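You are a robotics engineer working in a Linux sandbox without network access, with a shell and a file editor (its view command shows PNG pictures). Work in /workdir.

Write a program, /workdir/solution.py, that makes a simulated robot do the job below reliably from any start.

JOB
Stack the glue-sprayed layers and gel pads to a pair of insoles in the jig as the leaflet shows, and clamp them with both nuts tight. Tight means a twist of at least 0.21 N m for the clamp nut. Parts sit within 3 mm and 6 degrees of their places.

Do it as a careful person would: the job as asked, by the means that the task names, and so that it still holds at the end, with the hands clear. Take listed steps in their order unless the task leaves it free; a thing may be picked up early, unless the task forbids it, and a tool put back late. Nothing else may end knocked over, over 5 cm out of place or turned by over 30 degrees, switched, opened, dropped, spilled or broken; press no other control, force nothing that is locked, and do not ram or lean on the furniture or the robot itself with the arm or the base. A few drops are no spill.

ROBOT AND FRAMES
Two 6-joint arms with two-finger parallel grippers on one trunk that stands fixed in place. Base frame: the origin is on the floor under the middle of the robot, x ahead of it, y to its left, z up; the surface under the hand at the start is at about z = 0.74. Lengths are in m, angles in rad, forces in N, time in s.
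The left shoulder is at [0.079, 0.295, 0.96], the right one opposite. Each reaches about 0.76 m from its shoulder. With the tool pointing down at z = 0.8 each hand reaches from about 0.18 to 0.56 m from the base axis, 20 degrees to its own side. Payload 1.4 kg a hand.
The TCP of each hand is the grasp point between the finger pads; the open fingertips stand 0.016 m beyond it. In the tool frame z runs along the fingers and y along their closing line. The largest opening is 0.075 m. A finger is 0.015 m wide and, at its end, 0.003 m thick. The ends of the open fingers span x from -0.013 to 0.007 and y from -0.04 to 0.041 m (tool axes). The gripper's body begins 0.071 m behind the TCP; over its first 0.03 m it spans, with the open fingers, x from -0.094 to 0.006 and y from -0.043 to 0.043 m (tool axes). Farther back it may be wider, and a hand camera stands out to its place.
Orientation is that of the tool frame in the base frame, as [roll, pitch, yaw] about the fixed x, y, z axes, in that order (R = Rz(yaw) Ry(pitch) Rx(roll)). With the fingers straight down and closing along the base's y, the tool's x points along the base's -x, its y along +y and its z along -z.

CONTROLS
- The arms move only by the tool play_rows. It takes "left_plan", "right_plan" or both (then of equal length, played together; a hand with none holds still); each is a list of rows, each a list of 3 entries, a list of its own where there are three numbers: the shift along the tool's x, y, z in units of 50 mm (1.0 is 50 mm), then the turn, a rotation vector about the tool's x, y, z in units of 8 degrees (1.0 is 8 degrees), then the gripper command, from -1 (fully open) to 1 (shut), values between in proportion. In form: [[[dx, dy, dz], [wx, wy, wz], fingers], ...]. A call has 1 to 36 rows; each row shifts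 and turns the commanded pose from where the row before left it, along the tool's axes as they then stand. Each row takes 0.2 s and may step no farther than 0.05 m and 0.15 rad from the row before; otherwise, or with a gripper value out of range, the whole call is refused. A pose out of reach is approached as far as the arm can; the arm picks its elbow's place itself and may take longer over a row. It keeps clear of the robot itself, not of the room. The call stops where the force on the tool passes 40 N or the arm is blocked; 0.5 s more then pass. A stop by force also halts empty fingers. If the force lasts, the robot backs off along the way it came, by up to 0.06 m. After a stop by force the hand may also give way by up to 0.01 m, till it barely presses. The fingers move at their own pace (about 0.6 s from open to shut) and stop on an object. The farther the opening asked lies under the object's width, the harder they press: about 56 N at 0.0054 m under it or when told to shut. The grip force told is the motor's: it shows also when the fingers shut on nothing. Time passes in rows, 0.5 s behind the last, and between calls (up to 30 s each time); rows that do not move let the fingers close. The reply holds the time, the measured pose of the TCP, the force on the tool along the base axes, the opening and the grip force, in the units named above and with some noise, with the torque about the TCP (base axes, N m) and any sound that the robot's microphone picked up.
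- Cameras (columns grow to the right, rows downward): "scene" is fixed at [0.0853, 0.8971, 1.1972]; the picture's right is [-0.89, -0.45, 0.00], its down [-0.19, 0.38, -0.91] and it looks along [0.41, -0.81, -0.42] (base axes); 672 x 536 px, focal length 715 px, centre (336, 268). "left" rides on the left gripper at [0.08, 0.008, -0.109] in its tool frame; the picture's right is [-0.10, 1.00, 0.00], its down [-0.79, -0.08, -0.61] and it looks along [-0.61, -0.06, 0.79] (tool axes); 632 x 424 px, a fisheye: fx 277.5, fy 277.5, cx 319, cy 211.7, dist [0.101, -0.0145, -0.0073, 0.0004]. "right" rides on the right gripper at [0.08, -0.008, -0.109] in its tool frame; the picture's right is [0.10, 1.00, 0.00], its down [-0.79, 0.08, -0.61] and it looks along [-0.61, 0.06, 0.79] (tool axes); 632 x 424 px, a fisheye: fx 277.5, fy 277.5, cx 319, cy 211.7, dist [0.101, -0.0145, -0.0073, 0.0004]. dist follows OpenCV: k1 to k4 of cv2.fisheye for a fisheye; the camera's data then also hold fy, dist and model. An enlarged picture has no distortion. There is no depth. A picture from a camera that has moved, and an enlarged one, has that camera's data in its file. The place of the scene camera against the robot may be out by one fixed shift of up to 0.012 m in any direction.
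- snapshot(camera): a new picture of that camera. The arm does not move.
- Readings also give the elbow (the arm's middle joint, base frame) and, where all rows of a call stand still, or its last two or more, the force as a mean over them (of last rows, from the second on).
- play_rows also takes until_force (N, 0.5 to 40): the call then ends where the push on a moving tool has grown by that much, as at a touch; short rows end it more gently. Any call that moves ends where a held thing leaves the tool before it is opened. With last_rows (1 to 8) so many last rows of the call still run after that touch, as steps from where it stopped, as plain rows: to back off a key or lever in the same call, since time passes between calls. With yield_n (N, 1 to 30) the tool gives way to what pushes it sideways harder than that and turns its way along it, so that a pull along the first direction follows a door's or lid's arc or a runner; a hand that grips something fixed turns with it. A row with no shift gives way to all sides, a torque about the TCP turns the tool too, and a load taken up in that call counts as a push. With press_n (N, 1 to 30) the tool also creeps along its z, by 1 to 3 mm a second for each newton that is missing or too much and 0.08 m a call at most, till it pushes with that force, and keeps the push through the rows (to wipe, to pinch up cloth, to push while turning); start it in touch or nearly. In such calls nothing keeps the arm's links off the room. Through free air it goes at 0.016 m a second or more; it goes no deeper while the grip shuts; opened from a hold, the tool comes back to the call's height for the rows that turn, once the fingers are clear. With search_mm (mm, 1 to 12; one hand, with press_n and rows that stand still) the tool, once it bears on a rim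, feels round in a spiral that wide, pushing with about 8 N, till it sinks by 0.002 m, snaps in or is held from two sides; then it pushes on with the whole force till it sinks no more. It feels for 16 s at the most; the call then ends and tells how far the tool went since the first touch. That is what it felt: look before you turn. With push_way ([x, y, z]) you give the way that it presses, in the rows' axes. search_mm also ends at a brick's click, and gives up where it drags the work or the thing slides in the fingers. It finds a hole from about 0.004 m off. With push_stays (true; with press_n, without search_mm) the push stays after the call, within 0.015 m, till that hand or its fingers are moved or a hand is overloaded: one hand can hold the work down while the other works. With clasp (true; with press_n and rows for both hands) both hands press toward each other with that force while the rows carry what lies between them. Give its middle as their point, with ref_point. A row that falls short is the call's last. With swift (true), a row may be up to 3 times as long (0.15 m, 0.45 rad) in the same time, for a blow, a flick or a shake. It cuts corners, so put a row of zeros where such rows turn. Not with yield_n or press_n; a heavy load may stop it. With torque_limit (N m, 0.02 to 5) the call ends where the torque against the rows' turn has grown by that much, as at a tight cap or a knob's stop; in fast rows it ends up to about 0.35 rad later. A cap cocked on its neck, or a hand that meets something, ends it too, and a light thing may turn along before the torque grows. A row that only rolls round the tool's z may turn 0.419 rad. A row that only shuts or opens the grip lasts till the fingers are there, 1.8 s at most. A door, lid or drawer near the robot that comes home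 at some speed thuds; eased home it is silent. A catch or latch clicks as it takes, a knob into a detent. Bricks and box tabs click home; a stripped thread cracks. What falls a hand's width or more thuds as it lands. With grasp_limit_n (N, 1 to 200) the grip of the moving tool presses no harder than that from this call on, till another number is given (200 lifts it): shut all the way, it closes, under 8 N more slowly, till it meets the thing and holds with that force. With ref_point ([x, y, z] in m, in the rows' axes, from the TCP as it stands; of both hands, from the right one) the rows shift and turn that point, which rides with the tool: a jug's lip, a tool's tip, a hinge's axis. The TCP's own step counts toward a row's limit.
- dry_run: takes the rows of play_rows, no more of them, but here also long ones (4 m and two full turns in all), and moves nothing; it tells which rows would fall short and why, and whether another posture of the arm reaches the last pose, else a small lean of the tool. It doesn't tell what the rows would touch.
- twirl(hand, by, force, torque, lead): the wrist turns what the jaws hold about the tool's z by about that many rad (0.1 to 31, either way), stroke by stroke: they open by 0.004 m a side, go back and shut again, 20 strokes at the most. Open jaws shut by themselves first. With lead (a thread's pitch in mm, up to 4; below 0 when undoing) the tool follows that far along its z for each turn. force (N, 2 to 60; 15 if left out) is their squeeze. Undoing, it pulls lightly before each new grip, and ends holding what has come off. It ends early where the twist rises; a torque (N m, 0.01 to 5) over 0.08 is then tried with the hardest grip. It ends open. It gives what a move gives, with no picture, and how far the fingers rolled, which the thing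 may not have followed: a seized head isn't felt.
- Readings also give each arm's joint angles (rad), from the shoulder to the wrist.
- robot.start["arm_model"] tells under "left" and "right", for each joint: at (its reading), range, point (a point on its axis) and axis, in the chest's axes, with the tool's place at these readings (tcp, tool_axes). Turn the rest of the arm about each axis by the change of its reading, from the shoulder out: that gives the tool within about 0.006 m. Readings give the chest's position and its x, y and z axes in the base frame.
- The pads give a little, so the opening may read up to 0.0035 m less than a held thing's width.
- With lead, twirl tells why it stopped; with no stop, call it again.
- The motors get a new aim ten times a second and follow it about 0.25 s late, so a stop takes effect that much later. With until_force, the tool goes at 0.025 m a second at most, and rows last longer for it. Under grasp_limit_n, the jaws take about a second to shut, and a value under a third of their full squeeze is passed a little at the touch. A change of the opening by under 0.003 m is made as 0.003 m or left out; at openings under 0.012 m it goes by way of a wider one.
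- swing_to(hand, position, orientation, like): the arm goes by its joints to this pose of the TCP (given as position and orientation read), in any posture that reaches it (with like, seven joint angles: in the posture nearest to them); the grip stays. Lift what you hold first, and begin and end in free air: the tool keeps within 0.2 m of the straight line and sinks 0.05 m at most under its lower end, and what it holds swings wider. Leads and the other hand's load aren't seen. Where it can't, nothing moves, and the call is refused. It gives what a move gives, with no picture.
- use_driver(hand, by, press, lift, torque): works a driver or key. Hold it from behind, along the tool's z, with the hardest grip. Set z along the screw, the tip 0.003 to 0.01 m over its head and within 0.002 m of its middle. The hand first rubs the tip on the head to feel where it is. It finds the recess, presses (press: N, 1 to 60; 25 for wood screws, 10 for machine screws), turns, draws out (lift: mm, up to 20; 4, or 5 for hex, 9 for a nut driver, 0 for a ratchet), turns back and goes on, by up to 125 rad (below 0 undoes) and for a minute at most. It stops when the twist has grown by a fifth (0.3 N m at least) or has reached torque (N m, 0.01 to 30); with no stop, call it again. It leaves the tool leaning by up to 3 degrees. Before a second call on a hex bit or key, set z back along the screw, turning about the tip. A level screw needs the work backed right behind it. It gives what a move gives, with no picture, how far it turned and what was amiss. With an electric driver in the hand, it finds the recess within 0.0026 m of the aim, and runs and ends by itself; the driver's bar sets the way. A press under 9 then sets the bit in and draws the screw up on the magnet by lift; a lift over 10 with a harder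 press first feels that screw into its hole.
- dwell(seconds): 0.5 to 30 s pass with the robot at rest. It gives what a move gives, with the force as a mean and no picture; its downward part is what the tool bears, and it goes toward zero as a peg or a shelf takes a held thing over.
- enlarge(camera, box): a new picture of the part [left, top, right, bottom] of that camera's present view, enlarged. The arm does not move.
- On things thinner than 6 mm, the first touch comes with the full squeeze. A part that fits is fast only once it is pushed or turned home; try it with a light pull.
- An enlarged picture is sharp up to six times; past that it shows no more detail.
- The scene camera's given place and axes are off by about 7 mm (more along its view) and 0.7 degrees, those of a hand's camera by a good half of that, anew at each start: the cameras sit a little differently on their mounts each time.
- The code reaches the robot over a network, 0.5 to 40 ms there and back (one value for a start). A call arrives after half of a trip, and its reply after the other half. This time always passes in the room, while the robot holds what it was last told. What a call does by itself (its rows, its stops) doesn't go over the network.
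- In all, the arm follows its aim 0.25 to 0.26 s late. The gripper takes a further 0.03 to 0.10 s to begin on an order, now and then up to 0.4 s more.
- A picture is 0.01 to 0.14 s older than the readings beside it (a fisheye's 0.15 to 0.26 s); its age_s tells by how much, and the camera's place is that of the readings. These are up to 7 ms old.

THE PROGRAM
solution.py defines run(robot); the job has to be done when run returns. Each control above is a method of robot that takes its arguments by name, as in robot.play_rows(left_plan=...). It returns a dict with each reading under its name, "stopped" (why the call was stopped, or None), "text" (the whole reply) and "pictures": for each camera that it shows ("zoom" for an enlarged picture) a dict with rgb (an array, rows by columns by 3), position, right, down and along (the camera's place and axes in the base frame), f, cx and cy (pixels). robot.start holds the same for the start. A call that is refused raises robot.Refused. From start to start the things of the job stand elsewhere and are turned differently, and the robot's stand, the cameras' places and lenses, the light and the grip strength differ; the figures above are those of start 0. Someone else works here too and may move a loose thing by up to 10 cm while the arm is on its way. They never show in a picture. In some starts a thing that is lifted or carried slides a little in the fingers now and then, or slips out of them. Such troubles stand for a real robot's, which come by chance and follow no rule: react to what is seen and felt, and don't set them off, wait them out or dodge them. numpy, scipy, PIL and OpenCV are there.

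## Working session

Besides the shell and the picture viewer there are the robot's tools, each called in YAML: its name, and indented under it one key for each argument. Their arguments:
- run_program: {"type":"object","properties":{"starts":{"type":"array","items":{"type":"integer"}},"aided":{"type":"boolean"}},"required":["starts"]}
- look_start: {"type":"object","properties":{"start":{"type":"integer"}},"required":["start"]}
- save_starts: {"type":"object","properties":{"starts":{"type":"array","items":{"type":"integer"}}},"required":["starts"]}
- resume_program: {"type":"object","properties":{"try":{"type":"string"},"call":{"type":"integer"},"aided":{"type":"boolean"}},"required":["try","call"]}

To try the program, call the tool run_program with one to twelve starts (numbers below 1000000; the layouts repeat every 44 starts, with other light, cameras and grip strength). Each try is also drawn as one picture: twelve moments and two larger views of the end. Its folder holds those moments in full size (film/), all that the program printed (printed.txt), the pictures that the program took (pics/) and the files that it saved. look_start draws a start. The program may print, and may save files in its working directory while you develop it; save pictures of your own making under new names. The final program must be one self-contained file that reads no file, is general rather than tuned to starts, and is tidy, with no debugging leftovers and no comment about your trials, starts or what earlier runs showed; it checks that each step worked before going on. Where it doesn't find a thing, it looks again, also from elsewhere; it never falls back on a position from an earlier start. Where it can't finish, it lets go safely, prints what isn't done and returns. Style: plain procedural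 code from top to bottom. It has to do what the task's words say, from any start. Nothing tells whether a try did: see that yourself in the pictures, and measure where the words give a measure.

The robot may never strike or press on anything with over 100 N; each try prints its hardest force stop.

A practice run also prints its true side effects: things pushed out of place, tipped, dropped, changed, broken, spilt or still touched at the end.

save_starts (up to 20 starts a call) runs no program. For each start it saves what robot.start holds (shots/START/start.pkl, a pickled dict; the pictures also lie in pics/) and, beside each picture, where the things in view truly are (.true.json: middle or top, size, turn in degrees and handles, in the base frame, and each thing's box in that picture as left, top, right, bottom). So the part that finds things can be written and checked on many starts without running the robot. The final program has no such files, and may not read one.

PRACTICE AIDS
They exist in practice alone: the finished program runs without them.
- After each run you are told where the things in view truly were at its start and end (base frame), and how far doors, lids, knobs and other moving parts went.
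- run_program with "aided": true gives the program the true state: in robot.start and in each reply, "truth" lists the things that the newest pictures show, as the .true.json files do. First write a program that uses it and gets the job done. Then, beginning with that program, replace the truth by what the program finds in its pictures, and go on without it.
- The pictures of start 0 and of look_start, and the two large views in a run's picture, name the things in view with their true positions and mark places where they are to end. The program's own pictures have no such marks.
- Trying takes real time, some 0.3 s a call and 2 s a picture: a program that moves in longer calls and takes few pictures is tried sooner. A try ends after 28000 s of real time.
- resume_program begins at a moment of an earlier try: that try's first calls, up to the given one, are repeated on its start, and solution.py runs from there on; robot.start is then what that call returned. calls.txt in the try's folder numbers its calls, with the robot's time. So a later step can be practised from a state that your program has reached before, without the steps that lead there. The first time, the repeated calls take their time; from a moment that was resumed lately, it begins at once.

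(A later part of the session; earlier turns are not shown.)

```bash
cd /workdir && cat src/kin.py src/move.py
```

```text
import time
from itertools import product

import cv2
import numpy as np
from scipy.interpolate import CubicSpline
from scipy.spatial.transform import Rotation

MM = 0.001
DEG = np.pi / 180
SIDE = {"left": 1, "right": -1}
HANDS = ("left", "right")
OTHER = {"left": "right", "right": "left"}
RANDOM = np.random.default_rng(0)


# ---------------------------------------------------------------- frames

def turn(vector):
    return cv2.Rodrigues(np.asarray(vector, float))[0]


def turn_vector(matrix):
    return Rotation.from_matrix(matrix).as_rotvec()


def frame(position=(0, 0, 0), rotation=None):
    T = np.eye(4)
    T[:3, 3] = position
    if rotation is not None:
        T[:3, :3] = rotation
    return T


def flat(x, y, z, yaw=0.0):
    return frame((x, y, z), turn((0, 0, yaw)))


def inverse(T):
    return np.linalg.inv(T)


def apply(T, points):
    return np.asarray(points) @ T[:3, :3].T + T[:3, 3]


def yaw_of(T):
    return np.arctan2(T[1, 0], T[0, 0])


def wrap(angle):
    return (angle + np.pi) % (2 * np.pi) - np.pi


def unit(v):
    return v / np.maximum(np.linalg.norm(v, axis=-1, keepdims=True), 1e-12)


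def raised(T, dz):
    return frame((0, 0, dz)) @ T


def pointing(heading, tilt):
    """Tool axes with a level closing line and the fingers tilted from straight down toward the heading."""
    return turn((0, 0, heading)) @ turn((0, -tilt, 0)) @ np.diag([-1.0, 1.0, -1.0])


def difference(A, B):
    """Shift and turn (base axes) that lead from pose B to pose A."""
    return np.r_[A[:3, 3] - B[:3, 3], turn_vector(A[:3, :3] @ B[:3, :3].T)]


def displaced(T, step):
    return frame(T[:3, 3] + step[:3], turn(step[3:]) @ T[:3, :3])


def lever(arm):
    """Carries a small shift and turn over to the point at the end of that lever arm."""
    return np.block([[np.eye(3), np.cross(arm, np.eye(3))], [np.zeros((3, 3)), np.eye(3)]])


# ---------------------------------------------------------------- kinematics

ARM_BASE = {hand: np.array([0.06, 0.3 * SIDE[hand], 0.96]) for hand in HANDS}
LINKS = np.array([[0.02, 0, 0], [0, 0, 0.264], [0.245, 0, 0.06], [0, 0, -0.074], [0, 0, 0], [-0.044, 0, -0.1663]])
AXES = np.eye(3)[[2, 1, 1, 1, 0, 2]]
JOINT_LOW = np.array([-2.5, -1.535, -1.535, -3.106, -1.535, -2.059])
JOINT_HIGH = np.array([2.5, 2.059, 1.22, -0.035, 1.535, 2.059])
HAND_CORNERS = np.array([(0, 0.02, 0), (0, -0.02, 0), (0.08, 0, -0.109), (-0.08, 0.04, -0.085), (-0.08, -0.04, -0.085)])
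TRUNK_CORNER = np.array([0.165, 0.42, 0.83])


def forward(hand, q):
    """Tool pose and Jacobian at the joint angles q."""
    R, p = np.eye(3), ARM_BASE[hand]
    points, axes = [], []
    for axis, angle, link in zip(AXES, q, LINKS):
        points.append(p)
        axes.append(R @ axis)
        R = R @ turn(axis * angle)
        p = p + R @ link
    axes = np.array(axes)
    return frame(p, R * [-1, 1, -1]), np.vstack([np.cross(axes, p - np.array(points)).T, axes.T])


def meets_trunk(hand, T, gap):
    corners = apply(T, HAND_CORNERS)
    return (np.linalg.norm(np.maximum(np.abs(corners) - TRUNK_CORNER, 0), axis=1).min() < 0.025 + gap
            or np.hypot(*(corners - ARM_BASE[hand]).T[:2]).min() < 0.09)


def within_limits(q, margin):
    return np.all(q > JOINT_LOW + margin) and np.all(q < JOINT_HIGH - margin)


def solve_arm(hand, T, margin=0.03):
    """Joint angles for a tool pose, or None where it is not in reach with that margin (rad)."""
    R = T[:3, :3] * [-1, 1, -1]
    wrist = T[:3, 3] - R @ LINKS[5] - ARM_BASE[hand]
    azimuth = np.arctan2(wrist[1], wrist[0])
    R = turn((0, 0, -azimuth)) @ R
    pitch, roll, spin = np.arctan2(R[0, 2], R[2, 2]), -np.arcsin(R[1, 2]), np.arctan2(R[1, 0], R[1, 1])
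    out = np.hypot(wrist[0], wrist[1]) - LINKS[0, 0] - LINKS[3, 2] * np.sin(pitch)
    up = wrist[2] - LINKS[3, 2] * np.cos(pitch)
    upper, fore = LINKS[1, 2], np.linalg.norm(LINKS[2])
    cosine = (out ** 2 + up ** 2 - upper ** 2 - fore ** 2) / (2 * upper * fore)
    if abs(cosine) > np.cos(0.1 + 5 * margin):
        return None
    bend = np.arccos(cosine)
    shoulder = np.arctan2(out, up) - np.arctan2(fore * np.sin(bend), upper + fore * cosine)
    elbow = bend - np.arctan2(LINKS[2, 0], LINKS[2, 2])
    q = np.array([azimuth, shoulder, elbow, pitch - shoulder - elbow, roll, spin])
    return q if within_limits(q, margin) else None


def read_joints(reply, hand):
    """Joint angles from a reply, refined with the tool's pose reading."""
    a, s = reply[hand + "_joint angles"], SIDE[hand]
    q = np.array([-s * a[0], a[1], a[3] - np.pi / 2, a[4] - np.pi / 2, s * (a[5] - np.pi / 2), s * a[6]])
    T, J = forward(hand, q)
    read = frame(reply[hand + "_position"], Rotation.from_euler("xyz", reply[hand + "_orientation"]).as_matrix())
    weight = np.array([5, 5, 5, 1, 1, 1.0])
    A = J * weight[:, None]
    return q + np.linalg.solve(A.T @ A + np.eye(6), A.T @ (difference(read, T) * weight))


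# ---------------------------------------------------------------- getting about

def radial(hand, place):
    """The heading from the arm's base to the place."""
    return np.arctan2(*(place - ARM_BASE[hand])[1::-1])


def heading_of(tool):
    return np.arctan2(-tool[0, 1], tool[1, 1])


def aloft(hand, pose):
    """The pose, raised to the height at which the hand and its load clear all on the table."""
    return in_reach(hand, raised(pose, max(0, TABLE + 0.086 - apply(pose, TIP)[2])))


def rise(robot, hand):
    """Lifts the hand clear of the work; a command that may have drifted from its record is first set anew."""
    if ARMS[hand]["adrift"]:
        try:
            swing(robot, hand, at_rest(hand, link_angles(hand)))
        except robot.Refused:
            move(robot, hand, (aloft(hand, tool_pose(hand)), EASY))
            move(robot, hand, (aloft(hand, frame((0.02, 0.05 * SIDE[hand], 0)) @ tool_pose(hand)), EASY))
            swing(robot, hand, at_rest(hand, link_angles(hand)))
    if apply(tool_pose(hand), TIP)[2] < TABLE + 0.08:
        move(robot, hand, (aloft(hand, tool_pose(hand)), EASY))


def travel(robot, hand, goal, opening=None):
    """Goes up, across and down to the goal; a new opening is taken once the fingers are clear."""
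    rise(robot, hand)
    if opening is not None:
        ARMS[hand]["opening"] = opening
    move(robot, hand, (aloft(hand, goal), FAST), (goal, EASY))


def stand_by(robot, hand):
    """Takes the hand back over its tray, out of the other's way."""
    goal = survey_pose(hand, -0.15, 0, 0.13, 0, 10)
    if np.linalg.norm((goal - tool_pose(hand))[:3, 3]) > 0.03:
        travel(robot, hand, goal)


def miss(hand, goal):
    """How far (mm) the fingertips are from their goal: ahead, along the closing line and upward."""
    return (apply(tool_pose(hand), TIP) - apply(goal, TIP)) @ turn((0, 0, heading_of(goal))) / MM


def settle(robot, hand, goal, tolerance):
    """Nudges the fingertips until they are within about the tolerance (mm) of the goal."""
    for k in range(7):
        if np.all(np.abs(miss(hand, goal)) < np.multiply(tolerance, 1 + 0.1 * k)):
            break
        nudge(robot, hand, goal)
    LOG('settled', k, miss(hand, goal))
```

```bash
cd /workdir && ls runs | tail -14; grep -n "twist\|TWIST\|MISHAP\|stroke" runs/058_start41/log.txt | tail -70
```

```text
055_start20
056_start66
058_start34
058_start35
058_start36
058_start37
058_start38
058_start39
058_start40
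058_start41
058_start42
058_start43
058_start54
058_start64
411:[483] stroke 27.40 [-0.4 -0.7 -2.4]
415:[489] stroke 27.40 [1.6 0.6 -2.8]
419:[494] stroke 27.20 [4.2 -0.1 -0.9]
423:[499] stroke 27.20 [4.0 -0.0 -2.7]
427:[504] stroke 27.20 [4.1 -0.1 -1.5]
431:[509] stroke 27.60 [2.7 0.4 -2.3]
435:[514] stroke 28.70 [2.6 0.3 -0.8]
439:[519] stroke 29.10 [4.1 0.0 -2.0]
443:[524] stroke 27.20 [3.6 0.4 -1.8]
448:[530] stroke 27.00 [2.3 -1.4 -1.6]
453:[537] stroke 28.90 [1.0 -1.3 -1.2]
471:[563] stroke 27.20 [1.0 -0.9 -3.0]
475:[569] stroke 27.40 [0.3 -0.5 -1.4]
479:[573] MISHAP the fingers missed the right nut on its stud
483:[579] stroke 27.40 [0.7 -0.0 -1.9]
487:[584] stroke 27.00 [3.1 0.0 -1.3]
491:[589] stroke 27.00 [3.2 -0.2 -2.7]
495:[594] stroke 28.30 [0.4 0.9 -3.1]
499:[599] stroke 29.10 [0.9 -0.3 -0.9]
503:[604] stroke 28.50 [0.5 -0.1 -2.5]
507:[609] stroke 27.20 [1.4 -0.8 -3.4]
512:[615] stroke 27.00 [3.1 -0.1 -2.5]
524:[632] stroke 28.90 [1.0 0.0 -4.1]
536:[649] stroke 27.40 [-0.3 -0.1 -2.6]
541:[656] stroke 27.40 [0.3 0.6 -1.0]
546:[663] stroke 27.40 [-0.2 -0.1 -1.4]
558:[680] stroke 27.40 [0.3 0.2 -1.8]
570:[697] stroke 28.90 [-0.7 0.3 -0.8]
575:[704] stroke 27.20 [2.7 -0.1 -0.6]
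592:[733] TWISTS (0.11 0.21 0.26 0.35 0.51 0.59)
606:[761] TWISTS (-0.12 -0.04 0.13 0.22 0.34 0.45 0.19 0.27 0.17)
608:[764] stroke 27.90 [7.7 0.4 -1.8]
618:[787] TWISTS (0.08 0.10 0.13 0.33 0.41 0.37 0.30 0.23 0.18 0.07)
625:[806] TWISTS (0.25 0.12 0.25 0.11 0.16 0.20 0.18 0.24 0.27 0.12)
632:[823] TWISTS (0.03 0.16 0.14 0.25 0.17 0.14 0.13 0.00)
639:[841] TWISTS (0.11 0.25 0.37 0.42 0.36 0.24 0.28 0.20 0.07)
646:[858] TWISTS (0.10 0.26 0.46 0.42 0.37 0.28 0.21 0.12)
653:[876] TWISTS (0.13 0.34 0.43 0.40 0.39 0.30 0.19 0.20 0.03)
660:[894] TWISTS (0.18 0.45 0.49 0.44 0.37 0.30 0.22 0.22 0.04)
667:[906] TWISTS (0.22 0.39 0.53)
676:[927] TWISTS (0.15 0.11 0.03 0.06 0.02 0.09 0.03 0.08)
683:[946] TWISTS (0.17 0.28 0.29 0.30 0.34 0.31 0.28 0.32 0.14)
690:[976] TWISTS (0.14 0.21 0.20 0.33 0.30 0.30 0.32 0.36 0.41 0.37 0.41 0.40 0.36 0.50 0.38 0.39 0.43 0.46 0.39 0.49 0.56)
```

```bash
cd /workdir && sed -n 572,720p runs/058_start41/log.txt | cut -c1-220
```

```text
[702] look zoom right [0.7 0.6 -0.2 -7.0 1.4 -0.6] Lboard:80/0.91 Lfoam:84/0.44 Lcover:82/0.93 Lblock:83/0.94 Rtray:49/1.00 Rboard:130/0.46 Rfoam:127/0.68 Rcover:130/0.71 Rblock:201/0.95 jig:423/0.71 Rnut:252/0.79 bar:19
[702] NUT 252/0.79 [-0.1 -0.3 47.2] [495 -33.5] 3.11 0.30 39.47
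[702] settled 0 [-0.4 -1.1 -0.1]
[704] stroke 27.20 [2.7 -0.1 -0.6]
[708] look right [0.9 0.3 0.0 -7.2 1.5 -1.4] Lboard:79/0.86 Lfoam:84/0.35 Lcover:81/0.89 Lblock:82/0.93 Rtray:50/1.00 Rboard:83/0.48 Rfoam:82/0.61 Rcover:85/0.93 Rblock:143/0.87 jig:323/0.77 Rnut:123/0.95 bar:105/0.83 OD
[709] look zoom right [1.3 0.6 -0.2 -3.8 -1.2 -1.6] Lboard:79/0.92 Lfoam:84/0.43 Lcover:82/0.89 Lblock:82/0.93 Rtray:49/1.00 Rboard:131/0.45 Rfoam:126/0.58 Rcover:134/0.72 Rblock:198/0.92 jig:421/0.72 Rnut:258/0.91 bar:1
[709] NUT 258/0.91 [0.2 -0.3 47.0] [496 -33.6] 3.05 0.75 39.57
[709] === checkpoint right nut clock 1355.40 real 2132 cpu 79
[714] look left [1.2 1.1 -1.1 -3.7 7.6 -4.8] Ltray:104/0.92 Lboard:69/0.96 Lfoam:78/0.90 Lcover:78/0.51 Lblock:156/0.94 Rboard:118/0.92 Rcover:118/0.88 Rblock:192/0.94 jig:240/0.57 Rnut:149/0.88 Lnut:121/0.90 bar:248/0.9
[715] look zoom left [0.6 0.8 -1.1 -3.4 5.8 -3.1] Ltray:146/0.95 Lboard:98/0.76 Lfoam:113/0.82 Lcover:114/0.46 Lblock:215/0.95 Rboard:118/0.91 Rcover:118/0.89 Rblock:193/0.92 jig:329/0.65 Rnut:149/0.82 Lnut:254/0.96 bar:
[715] NUT 254/0.96 [-0.2 0.1 47.4] [495 -34.9] 3.17 0.35 38.55
[718] look left [-0.1 -0.4 -1.2 -3.1 6.1 -2.6] Ltray:103/1.00 Lblock:132/0.95 Rboard:26/0.88 Rfoam:9/0.67 Rblock:41/0.85 jig:131/0.88 Lnut:121/0.98 bar:124/0.97 ODD Lboard:3/0.00 Rcover:28/0.36
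[719] look zoom left [-0.3 -0.3 -1.3 -3.7 4.9 -1.1] Ltray:116/1.00 Lblock:149/0.95 Rboard:26/0.77 Rfoam:9/0.67 Rblock:41/0.88 jig:174/0.91 Lnut:270/0.96 bar:178/0.94
[719] NUT 270/0.96 [-0.2 -0.3 47.5] [495 -34.6] 3.38 0.24 38.70
[719] settled 0 [-0.5 -0.4 -0.7]
[721] SAID (stopped in row 29 (left hand): the held thing left the tool; the commanded pose is now the measured one)
[725] look left [-0.6 0.1 -1.5 -0.5 8.7 -3.5] Ltray:91/0.99 Lboard:75/0.89 Lfoam:82/0.73 Lcover:79/0.49 Lblock:156/0.93 Rboard:111/0.91 Rcover:116/0.91 Rblock:185/0.86 jig:226/0.63 Rnut:149/0.87 Lnut:125/0.82 bar:232/0.9
[726] look zoom left [-0.7 -0.1 -1.7 -1.0 6.4 -2.5] Ltray:129/0.98 Lboard:100/0.70 Lfoam:115/0.75 Lcover:110/0.56 Lblock:212/0.94 Rboard:111/0.92 Rcover:116/0.91 Rblock:184/0.84 jig:309/0.62 Rnut:149/0.88 Lnut:270/0.89 b
[726] NUT 270/0.89 [-0.3 0.2 47.3] [495 -35.5] 3.19 0.06 38.06
[726] settled 0 [-1.1 0.3 -0.7]
[733] TWISTS (0.11 0.21 0.26 0.35 0.51 0.59)
[734] === checkpoint left nut clock 1399.30 real 2224 cpu 81
[739] look right [-0.8 -0.3 -0.2 -5.0 3.1 2.5] Lboard:92/0.76 Lcover:94/0.73 Lblock:130/0.98 Rtray:50/1.00 Rboard:75/0.93 Rfoam:90/0.96 Rcover:94/0.79 Rblock:179/0.85 jig:365/0.75 Rnut:121/0.93 bar:64/0.88 ODD Lfoam:94/0
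[740] look zoom right [-1.3 -0.0 -0.3 -4.6 2.9 2.2] Lboard:92/0.80 Lcover:94/0.81 Lblock:130/0.97 Rtray:55/1.00 Rboard:114/0.79 Rfoam:145/0.74 Rcover:154/0.61 Rblock:245/0.89 jig:476/0.75 Rnut:267/0.93 bar:128/0.91
[740] NUT 267/0.93 [-0.2 -0.2 47.2] [494 -34.0] 3.01 0.30 38.17
[743] look right [-0.7 0.4 -0.6 -3.9 -0.7 -2.2] Lboard:77/0.94 Lfoam:80/0.39 Lcover:79/0.92 Lblock:76/0.87 Rtray:49/1.00 Rboard:81/0.57 Rfoam:81/0.70 Rcover:83/0.98 Rblock:139/0.98 jig:318/0.69 Rnut:121/0.95 bar:97/0.80 
[744] look zoom right [-0.2 0.6 -0.8 -3.9 1.5 -0.3] Lboard:77/0.94 Lfoam:80/0.40 Lcover:79/0.91 Lblock:77/0.90 Rtray:48/1.00 Rboard:125/0.53 Rfoam:122/0.69 Rcover:125/0.70 Rblock:194/0.82 jig:417/0.69 Rnut:256/0.94 bar:2
[744] NUT 256/0.94 [0.1 -0.3 46.9] [495 -33.8] 2.97 0.79 38.56
[744] settled 0 [0.2 -2.7 -1.4]
[746] SAID (stopped in row 9 (right hand): the torque grew by the amount asked; the commanded pose is now the measured one)
[750] look right [-0.5 0.1 -0.1 -5.1 2.1 0.5] Lboard:88/0.77 Lcover:81/0.84 Lblock:103/0.98 Rtray:49/1.00 Rboard:74/0.96 Rfoam:76/0.45 Rcover:81/0.90 Rblock:155/0.91 jig:341/0.73 Rnut:126/0.87 bar:68/0.82 ODD Lfoam:88/0.
[751] look zoom right [-0.8 0.0 -0.5 -2.4 0.4 0.8] Lboard:89/0.83 Lcover:83/0.94 Lblock:103/0.97 Rtray:51/1.00 Rboard:105/0.80 Rfoam:112/0.50 Rcover:119/0.64 Rblock:197/0.89 jig:441/0.75 Rnut:270/0.90 bar:139/0.85
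[751] NUT 270/0.90 [-0.2 -0.3 47.1] [494 -33.8] 2.96 0.80 38.23
[751] settled 0 [-0.7 3.0 -1.3]
[761] TWISTS (-0.12 -0.04 0.13 0.22 0.34 0.45 0.19 0.27 0.17)
[762] settled 0 [-1.0 0.8 -0.4]
[764] stroke 27.90 [7.7 0.4 -1.8]
[768] look right [-0.3 0.3 -0.2 -5.4 1.2 -0.9] Lboard:79/0.92 Lfoam:83/0.48 Lcover:81/0.95 Lblock:82/0.91 Rtray:49/1.00 Rboard:83/0.64 Rfoam:81/0.80 Rcover:86/0.88 Rblock:142/0.92 jig:321/0.67 Rnut:121/0.93 bar:100/0.82 
[769] look zoom right [0.1 0.5 -0.2 -5.5 0.0 0.1] Lboard:79/0.95 Lfoam:83/0.49 Lcover:81/0.95 Lblock:82/0.87 Rtray:49/1.00 Rboard:131/0.53 Rfoam:125/0.61 Rcover:132/0.70 Rblock:199/0.95 jig:420/0.66 Rnut:254/0.94 bar:159
[769] NUT 254/0.94 [-0.1 -0.1 47.4] [495 -33.7] 2.95 1.07 38.53
[769] settled 0 [-0.2 -0.8 -0.2]
[771] SAID (stopped in row 15 (right hand): the held thing left the tool; the commanded pose is now the measured one)
[775] look right [-1.1 0.1 -0.5 -4.9 4.5 -1.6] Lboard:87/0.87 Lcover:84/0.94 Lblock:107/1.00 Rtray:48/0.98 Rboard:79/0.97 Rfoam:82/0.84 Rcover:86/0.92 Rblock:159/0.86 jig:342/0.72 Rnut:126/0.90 bar:62/0.79 ODD Lfoam:87/0
[776] look zoom right [-1.4 0.0 -0.9 -3.5 4.2 0.2] Lboard:88/0.92 Lcover:84/0.98 Lblock:107/0.87 Rtray:50/1.00 Rboard:119/0.71 Rfoam:125/0.68 Rcover:130/0.78 Rblock:208/0.87 jig:441/0.58 Rnut:256/0.93 bar:124/0.81
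[776] NUT 256/0.93 [-0.1 0.2 47.0] [494 -34.3] 2.82 0.72 38.65
[776] settled 0 [0.0 -0.8 -0.7]
[787] TWISTS (0.08 0.10 0.13 0.33 0.41 0.37 0.30 0.23 0.18 0.07)
[788] settled 0 [0.2 -0.1 -1.2]
[790] SAID (stopped in row 16 (right hand): the held thing left the tool; the commanded pose is now the measured one)
[794] look right [-1.7 0.3 -0.6 -4.5 2.2 -3.4] Lboard:88/0.94 Lcover:86/0.95 Lblock:103/0.87 Rtray:48/1.00 Rboard:80/0.99 Rfoam:83/0.94 Rcover:85/0.89 Rblock:159/0.89 jig:340/0.63 Rnut:121/0.93 bar:60/0.83 ODD Lfoam:87/0
[795] look zoom right [-1.8 0.3 -0.7 -4.6 1.5 -1.3] Lboard:87/0.97 Lcover:85/0.95 Lblock:104/0.84 Rtray:50/1.00 Rboard:120/0.74 Rfoam:127/0.74 Rcover:129/0.78 Rblock:204/0.93 jig:438/0.52 Rnut:246/0.96 bar:121/0.88
[795] NUT 246/0.96 [-0.2 0.3 46.9] [494 -34.5] 2.86 0.48 38.89
[795] settled 0 [0.8 -2.1 -1.0]
[806] TWISTS (0.25 0.12 0.25 0.11 0.16 0.20 0.18 0.24 0.27 0.12)
[807] settled 0 [1.3 -0.4 -0.2]
[809] SAID (stopped in row 15 (right hand): the held thing left the tool; the commanded pose is now the measured one)
[813] look right [-1.6 0.0 -0.3 -5.5 4.0 -2.1] Lboard:89/0.91 Lcover:85/0.93 Lblock:104/0.83 Rtray:48/1.00 Rboard:79/0.97 Rfoam:82/0.91 Rcover:85/0.85 Rblock:159/0.88 jig:343/0.65 Rnut:120/0.93 bar:61/0.80 ODD Lfoam:86/0
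[814] look zoom right [-1.5 0.0 -0.4 -4.3 3.5 -0.1] Lboard:89/0.92 Lcover:86/0.93 Lblock:104/0.83 Rtray:50/1.00 Rboard:119/0.83 Rfoam:126/0.67 Rcover:130/0.82 Rblock:209/0.90 jig:439/0.62 Rnut:242/0.93 bar:123/0.86
[814] NUT 242/0.93 [0.0 0.1 47.2] [494 -34.3] 2.93 0.52 39.20
[814] settled 0 [0.2 -1.6 -0.9]
[823] TWISTS (0.03 0.16 0.14 0.25 0.17 0.14 0.13 0.00)
[824] settled 0 [0.9 -0.7 -1.5]
[826] SAID (stopped in row 5 (right hand): the torque grew by the amount asked; the commanded pose is now the measured one)
[830] look right [-1.7 0.1 -0.4 -7.2 5.5 -0.2] Lboard:87/0.89 Lcover:84/0.96 Lblock:105/0.86 Rtray:48/1.00 Rboard:78/1.00 Rfoam:81/0.90 Rcover:84/0.89 Rblock:157/0.87 jig:337/0.71 Rnut:121/0.79 bar:62/0.87 ODD Lfoam:88/0
[831] look zoom right [-1.9 0.1 -0.5 -7.1 5.5 1.0] Lboard:87/0.91 Lcover:85/0.96 Lblock:105/0.85 Rtray:50/1.00 Rboard:117/0.79 Rfoam:125/0.74 Rcover:130/0.82 Rblock:202/0.92 jig:435/0.61 Rnut:242/0.76 bar:127/0.90
[831] NUT 242/0.76 [-0.1 -0.1 47.3] [493 -34.3] 2.95 0.47 39.30
[831] settled 0 [0.2 -0.8 -0.8]
[841] TWISTS (0.11 0.25 0.37 0.42 0.36 0.24 0.28 0.20 0.07)
[842] settled 0 [2.2 -1.1 -0.4]
[844] SAID (stopped in row 9 (right hand): the held thing left the tool; the commanded pose is now the measured one)
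[848] look right [-1.8 -0.2 0.0 -6.1 5.1 -1.6] Lboard:87/0.84 Lcover:83/0.92 Lblock:101/0.97 Rtray:49/1.00 Rboard:77/0.96 Rfoam:80/0.93 Rcover:82/0.93 Rblock:155/0.92 jig:339/0.74 Rnut:121/0.83 bar:65/0.82 ODD Lfoam:86/0
[849] look zoom right [-1.7 -0.2 -0.5 -3.4 3.3 0.4] Lboard:87/0.93 Lcover:82/0.98 Lblock:101/0.83 Rtray:51/1.00 Rboard:116/0.78 Rfoam:120/0.69 Rcover:126/0.83 Rblock:200/0.94 jig:436/0.63 Rnut:266/0.93 bar:133/0.87
[849] NUT 266/0.93 [-0.1 -0.0 46.8] [493 -34.4] 3.06 0.73 39.47
[849] settled 0 [-0.9 -0.2 -0.7]
[858] TWISTS (0.10 0.26 0.46 0.42 0.37 0.28 0.21 0.12)
[859] settled 0 [0.9 0.8 -0.7]
[861] SAID (stopped in row 14 (right hand): the held thing left the tool; the commanded pose is now the measured one)
[865] look right [-1.8 0.2 -0.7 -5.3 6.2 1.7] Lboard:89/0.90 Lcover:87/0.94 Lblock:107/0.81 Rtray:48/0.98 Rboard:80/0.95 Rfoam:84/0.82 Rcover:87/0.84 Rblock:163/0.87 jig:343/0.71 Rnut:121/0.86 bar:59/0.86 ODD Lfoam:89/0.
[866] look zoom right [-1.8 0.1 -0.8 -4.2 5.1 2.1] Lboard:89/0.96 Lcover:87/0.97 Lblock:108/0.79 Rtray:50/0.98 Rboard:121/0.79 Rfoam:131/0.66 Rcover:134/0.81 Rblock:216/0.91 jig:442/0.57 Rnut:254/0.93 bar:122/0.84
[866] NUT 254/0.93 [-0.0 0.0 46.7] [493 -34.6] 3.05 0.74 39.40
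[866] settled 0 [0.6 -2.2 0.3]
[876] TWISTS (0.13 0.34 0.43 0.40 0.39 0.30 0.19 0.20 0.03)
[877] settled 0 [1.6 -0.3 0.1]
[879] SAID (stopped in row 10 (right hand): the held thing left the tool; the commanded pose is now the measured one)
[883] look right [-1.7 -0.1 -0.4 -4.8 4.8 0.6] Lboard:87/0.86 Lcover:84/0.93 Lblock:103/0.92 Rtray:48/1.00 Rboard:79/0.99 Rfoam:83/0.76 Rcover:84/0.83 Rblock:158/0.88 jig:340/0.72 Rnut:121/0.86 bar:62/0.85 ODD Lfoam:87/0
[884] look zoom right [-1.5 -0.1 -0.9 -2.8 3.3 1.8] Lboard:87/0.89 Lcover:86/0.94 Lblock:103/0.77 Rtray:50/1.00 Rboard:119/0.80 Rfoam:125/0.65 Rcover:130/0.83 Rblock:205/0.91 jig:442/0.61 Rnut:254/0.93 bar:127/0.87
[884] NUT 254/0.93 [-0.1 0.0 46.6] [493 -34.6] 3.08 0.92 39.46
[884] settled 0 [-0.1 -1.1 -0.8]
[894] TWISTS (0.18 0.45 0.49 0.44 0.37 0.30 0.22 0.22 0.04)
[895] settled 0 [1.9 -0.8 -1.2]
[897] SAID (stopped in row 10 (right hand): the held thing left the tool; the commanded pose is now the measured one)
[901] look right [-2.0 -0.3 -0.3 -6.5 4.9 -2.4] Lboard:87/0.89 Lcover:86/0.91 Lblock:104/0.93 Rtray:48/1.00 Rboard:80/0.93 Rfoam:84/0.80 Rcover:87/0.89 Rblock:157/0.86 jig:338/0.72 Rnut:121/0.86 bar:62/0.82 ODD Lfoam:88/
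[902] look zoom right [-1.9 -0.2 -0.9 -3.1 3.6 1.5] Lboard:87/0.98 Lcover:87/0.92 Lblock:104/0.79 Rtray:50/1.00 Rboard:120/0.78 Rfoam:127/0.62 Rcover:135/0.84 Rblock:204/0.92 jig:437/0.62 Rnut:254/0.92 bar:127/0.87
[902] NUT 254/0.92 [-0.0 0.0 46.6] [493 -34.6] 3.02 0.90 39.55
[902] settled 0 [-0.2 -1.5 -0.8]
[906] TWISTS (0.22 0.39 0.53)
[907] === checkpoint right nut clock 1619.60 real 2933 cpu 88
[912] look left [-1.3 0.0 -0.5 -0.1 5.2 -1.5] Ltray:103/0.99 Lboard:71/0.94 Lfoam:78/0.87 Lcover:77/0.64 Rboard:118/0.94 Rcover:121/0.91 Rblock:195/0.88 jig:238/0.53 Rnut:157/0.80 Lnut:133/0.89 bar:280/0.94 ODD Lblock:15
[913] look zoom left [-1.4 0.1 -0.6 -0.3 5.1 -1.8] Ltray:146/0.99 Lboard:101/0.78 Lfoam:117/0.75 Lcover:114/0.72 Rboard:118/0.90 Rcover:121/0.92 Rblock:195/0.89 jig:330/0.66 Rnut:135/0.83 Lnut:266/0.94 bar:340/0.93
[913] NUT 266/0.94 [-0.4 -0.0 47.9] [493 -35.4] 2.90 0.14 38.91
[916] look left [-1.3 -0.3 -0.5 0.4 6.0 -1.1] Ltray:83/0.98 Lboard:71/0.83 Lfoam:77/0.83 Lcover:75/0.87 Rboard:114/0.85 Rfoam:106/0.49 Rcover:115/0.86 Rblock:181/0.87 jig:219/0.62 Rnut:127/0.87 Lnut:133/0.86 bar:266/0.94
[917] look zoom left [-1.2 -0.4 -0.6 -0.4 5.5 -2.0] Ltray:113/0.98 Lboard:96/0.62 Lfoam:109/0.76 Lcover:105/0.66 Rboard:114/0.86 Rfoam:106/0.46 Rcover:115/0.87 Rblock:181/0.88 jig:302/0.66 Rnut:127/0.87 Lnut:266/0.92 bar
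[917] NUT 266/0.92 [-0.4 -0.1 47.9] [494 -35.7] 2.88 0.51 39.18
[918] settled 1 [-1.9 1.5 -2.0]
[927] TWISTS (0.15 0.11 0.03 0.06 0.02 0.09 0.03 0.08)
[929] settled 1 [0.8 -1.5 2.1]
[931] SAID (stopped in row 20 (left hand): the held thing left the tool; the commanded pose is now the measured one)
[935] look left [-2.1 -0.4 -1.1 0.5 8.5 -4.5] Ltray:87/0.99 Lboard:75/0.83 Lfoam:79/0.71 Lcover:78/0.76 Rboard:111/0.86 Rfoam:103/0.49 Rcover:115/0.83 Rblock:181/0.88 jig:222/0.58 Rnut:127/0.88 Lnut:133/0.83 bar:262/0.93
[936] look zoom left [-2.1 -0.4 -1.3 -0.3 7.1 -3.5] Ltray:123/0.98 Lboard:99/0.71 Lfoam:112/0.60 Lcover:109/0.75 Rboard:111/0.86 Rfoam:103/0.45 Rcover:115/0.82 Rblock:182/0.89 jig:303/0.63 Rnut:127/0.88 Lnut:266/0.90 bar
[936] NUT 266/0.90 [-0.5 -0.0 47.8] [494 -35.7] 2.89 0.49 38.97
[936] settled 0 [-1.2 -0.8 -1.0]
[946] TWISTS (0.17 0.28 0.29 0.30 0.34 0.31 0.28 0.32 0.14)
[947] settled 0 [-2.0 1.2 -1.3]
[949] SAID (stopped in row 14 (left hand): the held thing left the tool; the commanded pose is now the measured one)
[953] look left [-1.5 -0.4 -1.0 0.2 6.8 -3.9] Ltray:87/0.98 Lboard:75/0.84 Lfoam:80/0.69 Lcover:78/0.87 Rboard:111/0.87 Rfoam:103/0.50 Rcover:114/0.87 Rblock:183/0.86 jig:223/0.61 Rnut:127/0.91 Lnut:133/0.83 bar:262/0.95
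[954] look zoom left [-1.6 -0.4 -1.1 -0.5 5.7 -2.4] Ltray:121/0.98 Lboard:101/0.74 Lfoam:110/0.58 Lcover:109/0.86 Rboard:111/0.88 Rfoam:103/0.52 Rcover:114/0.85 Rblock:183/0.87 jig:303/0.65 Rnut:127/0.90 Lnut:268/0.93 ba
[954] NUT 268/0.93 [-0.3 -0.1 47.6] [494 -35.6] 2.90 0.38 38.83
[954] settled 0 [-1.0 -0.5 1.3]
[976] TWISTS (0.14 0.21 0.20 0.33 0.30 0.30 0.32 0.36 0.41 0.37 0.41 0.40 0.36 0.50 0.38 0.39 0.43 0.46 0.39 0.49 0.56)
[977] === checkpoint left nut clock 1706.90 real 3157 cpu 91
[981] look left [-0.8 0.3 2.0 -6.7 3.3 -4.1] Ltray:47/1.00 Lboard:110/0.79 Lfoam:111/0.59 Lcover:114/0.62 Lblock:141/0.58 Rfoam:26/0.69 Rcover:62/0.97 Rblock:116/0.68 jig:268/0.66 bar:208/0.85 Lnut:157/0.48 ODD 
[982] settled 0 [-0.0 -0.6 1.1]
[985] look right [-1.0 -1.5 2.2 -2.8 3.0 1.1] Lcover:58/0.57 Lblock:92/0.92 Rtray:46/1.00 Rboard:99/0.80 Rcover:97/0.74 Rblock:141/0.93 jig:260/0.60 bar:194/0.81 Rnut:127/0.91 ODD Lfoam:27/0.15 Rfoam:99/0.30
[986] settled 0 [0.8 -0.1 1.0]
[987] haul [11.7 -1.5 -0.1] [11.2 0.6 -0.8] left:[6.5 0.0 -2.0] right:[6.5 0.0 -2.0]
[988] haul [24.9 -1.1 -0.5] [24.1 1.2 -0.9] left:[7.7 -0.2 -2.0] right:[7.6 0.1 -2.1]
[989] haul [-12.0 -2.4 -1.3] [-13.2 -0.2 -1.9] left:[10.2 -0.3 -2.1] right:[10.0 0.2 -2.2]
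[990] haul [-0.2 -2.4 -1.3] [-1.5 0.3 -2.3] left:[9.0 -0.5 -2.2] right:[8.7 0.2 -2.4]
[991] haul [-0.0 -2.4 -1.2] [-1.5 0.2 -2.1] left:[8.9 -0.7 -2.3] right:[8.6 0.2 -2.6]
[998] JIG AT [541 -32.5] 3.04 406/0.57
[998] === checkpoint jig clock 1757.30 real 3213 cpu 93
[1003] === checkpoint end clock 1767.90 real 3218 cpu 93
```

```bash
cd /workdir && for r in runs/058_*; do echo $r; grep "TWISTS" $r/log.txt | cut -c1-200; done; ls runs/058_start41
```

```text
runs/058_start34
[663] TWISTS (0.11 0.29 0.38 0.48 0.56)
[694] TWISTS (0.17 0.38 0.37 0.29 0.29 0.16 0.06 0.21 0.25 0.38 0.40 0.58)
[712] TWISTS (0.11 0.31 0.39 0.51 0.66)
runs/058_start35
[721] TWISTS (0.20 0.36 0.58)
[743] TWISTS (0.22 0.46 0.66)
[758] TWISTS (0.19 0.39 0.63)
runs/058_start36
[678] TWISTS (0.12 0.20 0.29 0.39 0.41 0.37 0.41 0.44 0.54)
[709] TWISTS (-0.06 0.14 0.30 0.43 0.55)
[728] TWISTS (0.15 -0.04 -0.03 0.08 0.31 0.42 0.56)
runs/058_start37
[686] TWISTS (0.07 0.10 0.09 0.11 0.08 0.14 0.09 0.08)
[756] TWISTS (0.17 0.45 0.62)
[788] TWISTS (0.13 0.31 0.40 0.42 0.40 0.44 0.46 0.48 0.47 0.51 0.48 0.49 0.53)
[803] TWISTS (0.26 0.49 0.74)
runs/058_start38
[802] TWISTS (0.20 0.43 0.55)
[838] TWISTS (0.18 0.29 0.32 0.24 0.16 0.11 -0.02 0.09)
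[875] TWISTS (0.19 0.54)
[890] TWISTS (0.23 0.43 0.62)
runs/058_start39
[827] TWISTS (0.16 0.35 0.43 0.49 0.50 0.52 0.54)
[849] TWISTS (0.21 0.37 0.64)
[864] TWISTS (0.19 0.44 0.60)
runs/058_start40
[712] TWISTS (-0.02 0.10 0.26 0.41 0.56)
[735] TWISTS (0.22 0.46 0.50 0.53)
[752] TWISTS (0.08 0.21 0.38 0.47 0.68)
runs/058_start41
[733] TWISTS (0.11 0.21 0.26 0.35 0.51 0.59)
[761] TWISTS (-0.12 -0.04 0.13 0.22 0.34 0.45 0.19 0.27 0.17)
[787] TWISTS (0.08 0.10 0.13 0.33 0.41 0.37 0.30 0.23 0.18 0.07)
[806] TWISTS (0.25 0.12 0.25 0.11 0.16 0.20 0.18 0.24 0.27 0.12)
[823] TWISTS (0.03 0.16 0.14 0.25 0.17 0.14 0.13 0.00)
[841] TWISTS (0.11 0.25 0.37 0.42 0.36 0.24 0.28 0.20 0.07)
[858] TWISTS (0.10 0.26 0.46 0.42 0.37 0.28 0.21 0.12)
[876] TWISTS (0.13 0.34 0.43 0.40 0.39 0.30 0.19 0.20 0.03)
[894] TWISTS (0.18 0.45 0.49 0.44 0.37 0.30 0.22 0.22 0.04)
[906] TWISTS (0.22 0.39 0.53)
[927] TWISTS (0.15 0.11 0.03 0.06 0.02 0.09 0.03 0.08)
[946] TWISTS (0.17 0.28 0.29 0.30 0.34 0.31 0.28 0.32 0.14)
[976] TWISTS (0.14 0.21 0.20 0.33 0.30 0.30 0.32 0.36 0.41 0.37 0.41 0.40 0.36 0.50 0.38 0.39 0.43 0.46 0.39 0.49 0.56)
runs/058_start42
[760] TWISTS (0.27 0.49 0.68)
[793] TWISTS (0.07 -0.09 0.01 0.18 0.31 0.42 0.41 0.43 0.45 0.45 0.46 0.43 0.49 0.61)
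[808] TWISTS (0.31 0.49 0.75)
runs/058_start43
[709] TWISTS (-0.04 0.08 0.09 -0.01 0.09 0.07 0.09 0.18 0.10)
[739] TWISTS (0.18 0.42 0.61)
[766] TWISTS (0.21 0.23 0.20 0.06 0.09 -0.02 0.08 0.17)
[784] TWISTS (0.14 0.35 0.50 0.45 0.33 0.30 0.17 0.17)
[806] TWISTS (0.12 0.46 0.52 0.40 0.39 0.04 0.18 0.24 0.28 0.37 0.43 0.56)
[821] TWISTS (0.17 0.51 0.61)
runs/058_start54
[622] TWISTS (0.09 0.08 0.11 0.10 0.07 0.08 0.06 0.06)
[705] TWISTS (0.29 0.53)
[736] TWISTS (0.19 0.42 0.59)
[750] TWISTS (0.24 0.57)
runs/058_start64
[836] TWISTS (0.15 0.38 0.51 0.74)
[860] TWISTS (0.16 0.37 0.52 0.52 0.56)
[875] TWISTS (0.20 0.43 0.62)
calls.txt
film
film.png
log.txt
pics
printed.txt
solution.py
st
```

```bash
cd /workdir && grep -n "PLACED\|MISHAP\|wiggle\|PAD \|DOWN\|checkpoint" runs/058_start39/log.txt | cut -c1-170 | sed -n 1,140p
```

```text
20:[26] === checkpoint survey clock 36.90 real 74 cpu 11
26:[36] === checkpoint left nut clock 55.50 real 107 cpu 18
33:[46] === checkpoint right nut clock 79.00 real 133 cpu 23
45:[55] MISHAP the bar isn't where it was
62:[73] === checkpoint bar clock 161.20 real 222 cpu 41
79:[106] === checkpoint jig clock 224.40 real 280 cpu 43
80:[106] === checkpoint pulled clock 224.40 real 280 cpu 43
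95:[121] DOWN left board [-2.0 0.5 3.9 -0.5 -0.2 0.1] [18.2 17.6]
100:[127] PLACED left board [-0.5 -0.2 0.0 -0.0 -0.0 -0.0] 214/0.94
101:[127] === checkpoint left board clock 260.40 real 313 cpu 44
114:[141] DOWN right board [-1.5 0.1 3.3 0.6 2.1 0.2] [13.9 20.6]
119:[146] PLACED right board [-1.7 0.9 0.0 -0.0 0.0 0.1] 211/0.91
120:[146] === checkpoint right board clock 296.30 real 347 cpu 45
132:[158] DOWN left foam [-2.0 -0.4 1.5 -0.0 -0.3 -0.1] [19.0 18.0]
137:[163] PLACED left foam [0.1 0.6 -0.0 -0.0 0.0 -0.3] 422/0.89
138:[163] === checkpoint left foam clock 330.10 real 388 cpu 46
151:[179] DOWN right foam [-1.7 -0.2 1.9 0.1 -0.4 0.2] [19.5 18.3]
156:[184] PLACED right foam [-0.0 -0.1 -0.0 0.0 0.0 0.1] 432/0.93
157:[184] === checkpoint right foam clock 368.30 real 435 cpu 48
171:[207] PAD left arch 0.97 0.19 [1.9 0.4 2.7 2.5 -7.5 -0.6]
177:[216] PAD left arch 0.96 0.00 [-0.6 -0.1 0.1 -0.5 0.3 -0.1]
179:[216] === checkpoint left arch clock 422.40 real 499 cpu 51
193:[238] PAD right arch 0.96 0.00 [-3.0 -0.5 3.4 -2.9 1.5 0.6]
195:[238] === checkpoint right arch clock 461.00 real 543 cpu 54
209:[257] PAD left heel 1.00 0.00 [-4.3 0.5 4.4 0.1 -0.0 0.0]
211:[257] === checkpoint left heel clock 496.10 real 585 cpu 56
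225:[283] PAD right heel 0.97 0.33 [1.5 -0.2 1.6 -2.1 -9.5 0.0]
231:[293] PAD right heel 0.87 0.00 [-1.5 0.0 2.5 3.6 1.3 0.2]
233:[293] === checkpoint right heel clock 557.80 real 677 cpu 60
248:[317] PAD left toe 1.00 0.00 [-6.8 0.6 4.4 0.0 -0.1 -0.0]
250:[317] === checkpoint left toe clock 598.30 real 721 cpu 62
266:[340] PAD right toe 0.98 0.00 [0.5 0.3 -0.4 -0.6 0.4 -0.0]
268:[340] === checkpoint right toe clock 637.50 real 768 cpu 64
282:[361] PAD left ball 1.00 0.00 [-2.0 0.6 1.8 0.1 1.1 -0.1]
284:[361] === checkpoint left ball clock 674.30 real 799 cpu 66
299:[383] PAD right ball 0.98 0.34 [2.9 0.2 3.5 0.7 -13.7 1.1]
305:[391] PAD right ball 1.00 0.00 [-3.1 -0.8 4.0 -0.1 0.2 0.0]
307:[391] === checkpoint right ball clock 728.70 real 856 cpu 70
322:[408] DOWN left cover [-2.0 0.1 4.3 -0.1 -0.5 -0.2] [27.1 25.5]
327:[413] PLACED left cover [-0.6 -0.1 -0.0 0.0 0.0 -0.1] 211/0.72
328:[413] === checkpoint left cover clock 770.80 real 896 cpu 71
340:[425] DOWN right cover [-2.2 0.2 5.2 -0.3 -0.0 0.3] [27.2 27.2]
345:[430] PLACED right cover [-0.3 0.0 -0.0 0.0 0.0 -0.1] 213/0.76
346:[430] === checkpoint right cover clock 804.70 real 932 cpu 72
359:[443] DOWN left block [-1.9 0.6 0.8 -0.5 -0.2 -0.0] [26.2 25.5]
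364:[448] PLACED left block [-0.7 -0.3 -0.0 0.0 0.0 -0.2] 211/0.93
365:[448] === checkpoint left block clock 842.80 real 976 cpu 73
376:[459] DOWN right block [-2.2 0.3 0.9 -0.3 -0.1 0.2] [26.0 25.8]
381:[465] PLACED right block [0.7 -0.3 -0.0 -0.0 0.0 0.1] 202/0.90
382:[465] === checkpoint right block clock 879.90 real 1025 cpu 75
401:[486] wiggle [-0.4 -0.8 2.7 -0.4 0.2 0.0]
402:[487] wiggle [-0.3 -0.9 2.4 -0.3 -0.1 -0.1]
404:[490] PLACED bar [0.6 0.1 3.1 0.1 1.0 -0.1] [1.6 4.7] 180/0.89
405:[490] MISHAP the bar doesn't lie on the blocks
411:[497] wiggle [2.1 0.9 3.4 -0.3 0.1 0.3]
412:[498] wiggle [2.2 0.4 2.8 0.0 0.2 0.2]
414:[501] PLACED bar [-0.0 -0.1 3.7 0.0 0.7 -0.0] [2.6 4.7] 178/0.86
415:[501] MISHAP the bar doesn't lie on the blocks
421:[509] wiggle [1.0 -0.1 3.1 -0.2 0.2 0.0]
422:[510] wiggle [0.5 0.4 3.1 -0.2 -0.1 -0.3]
423:[511] wiggle [1.8 0.5 3.0 -0.1 -0.1 0.0]
425:[514] PLACED bar [0.3 -0.1 3.7 0.0 0.8 -0.0] [2.4 5.0] 180/0.88
426:[514] MISHAP the bar doesn't lie on the blocks
432:[522] wiggle [1.0 0.2 3.1 -0.2 0.1 -0.0]
433:[523] wiggle [0.6 0.1 3.2 -0.2 0.0 -0.2]
434:[524] wiggle [0.4 0.2 3.2 0.1 -0.1 -0.4]
436:[527] PLACED bar [0.1 -0.1 3.9 0.0 0.8 -0.1] [2.6 5.2] 178/0.90
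437:[527] MISHAP the bar doesn't lie on the blocks
443:[534] wiggle [0.1 -0.2 3.4 -0.5 0.2 -0.0]
444:[535] wiggle [0.5 -0.0 3.3 -0.0 0.2 -0.1]
445:[536] wiggle [0.9 -0.0 3.3 0.1 0.0 -0.1]
447:[539] PLACED bar [0.2 -0.5 3.7 0.1 0.8 -0.2] [2.4 5.0] 181/0.88
448:[539] MISHAP the bar doesn't lie on the blocks
454:[547] wiggle [0.9 0.2 3.4 -0.1 0.1 0.0]
455:[548] wiggle [1.3 0.2 3.3 -0.2 -0.1 -0.0]
456:[549] wiggle [1.0 0.3 3.3 0.1 -0.0 -0.0]
458:[552] PLACED bar [0.2 -0.6 3.9 0.1 0.9 -0.1] [2.4 5.3] 180/0.90
459:[552] MISHAP the bar doesn't lie on the blocks
465:[560] wiggle [-0.6 0.3 3.7 -0.3 0.6 0.0]
466:[561] wiggle [-0.5 -0.0 3.6 -0.1 0.4 -0.2]
467:[562] wiggle [-0.5 -0.2 3.8 -0.1 0.3 -0.0]
468:[563] wiggle [0.7 0.2 3.2 0.2 0.1 -0.6]
470:[566] PLACED bar [0.2 -0.2 2.7 -0.0 0.4 -0.4] [2.1 3.2] 179/0.84
471:[566] === checkpoint bar clock 1112.10 real 1739 cpu 80
538:[650] === checkpoint left nut clock 1276.30 real 2068 cpu 85
598:[730] === checkpoint right nut clock 1424.50 real 2390 cpu 90
615:[754] === checkpoint left nut clock 1471.40 real 2498 cpu 92
632:[778] === checkpoint right nut clock 1518.10 real 2616 cpu 94
649:[802] === checkpoint left nut clock 1560.70 real 2714 cpu 97
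663:[828] === checkpoint right nut clock 1596.00 real 2779 cpu 98
677:[850] === checkpoint left nut clock 1629.40 real 2834 cpu 100
686:[865] === checkpoint right nut clock 1651.50 real 2867 cpu 102
701:[891] === checkpoint jig clock 1714.70 real 2956 cpu 103
702:[896] === checkpoint end clock 1724.80 real 2961 cpu 103
```

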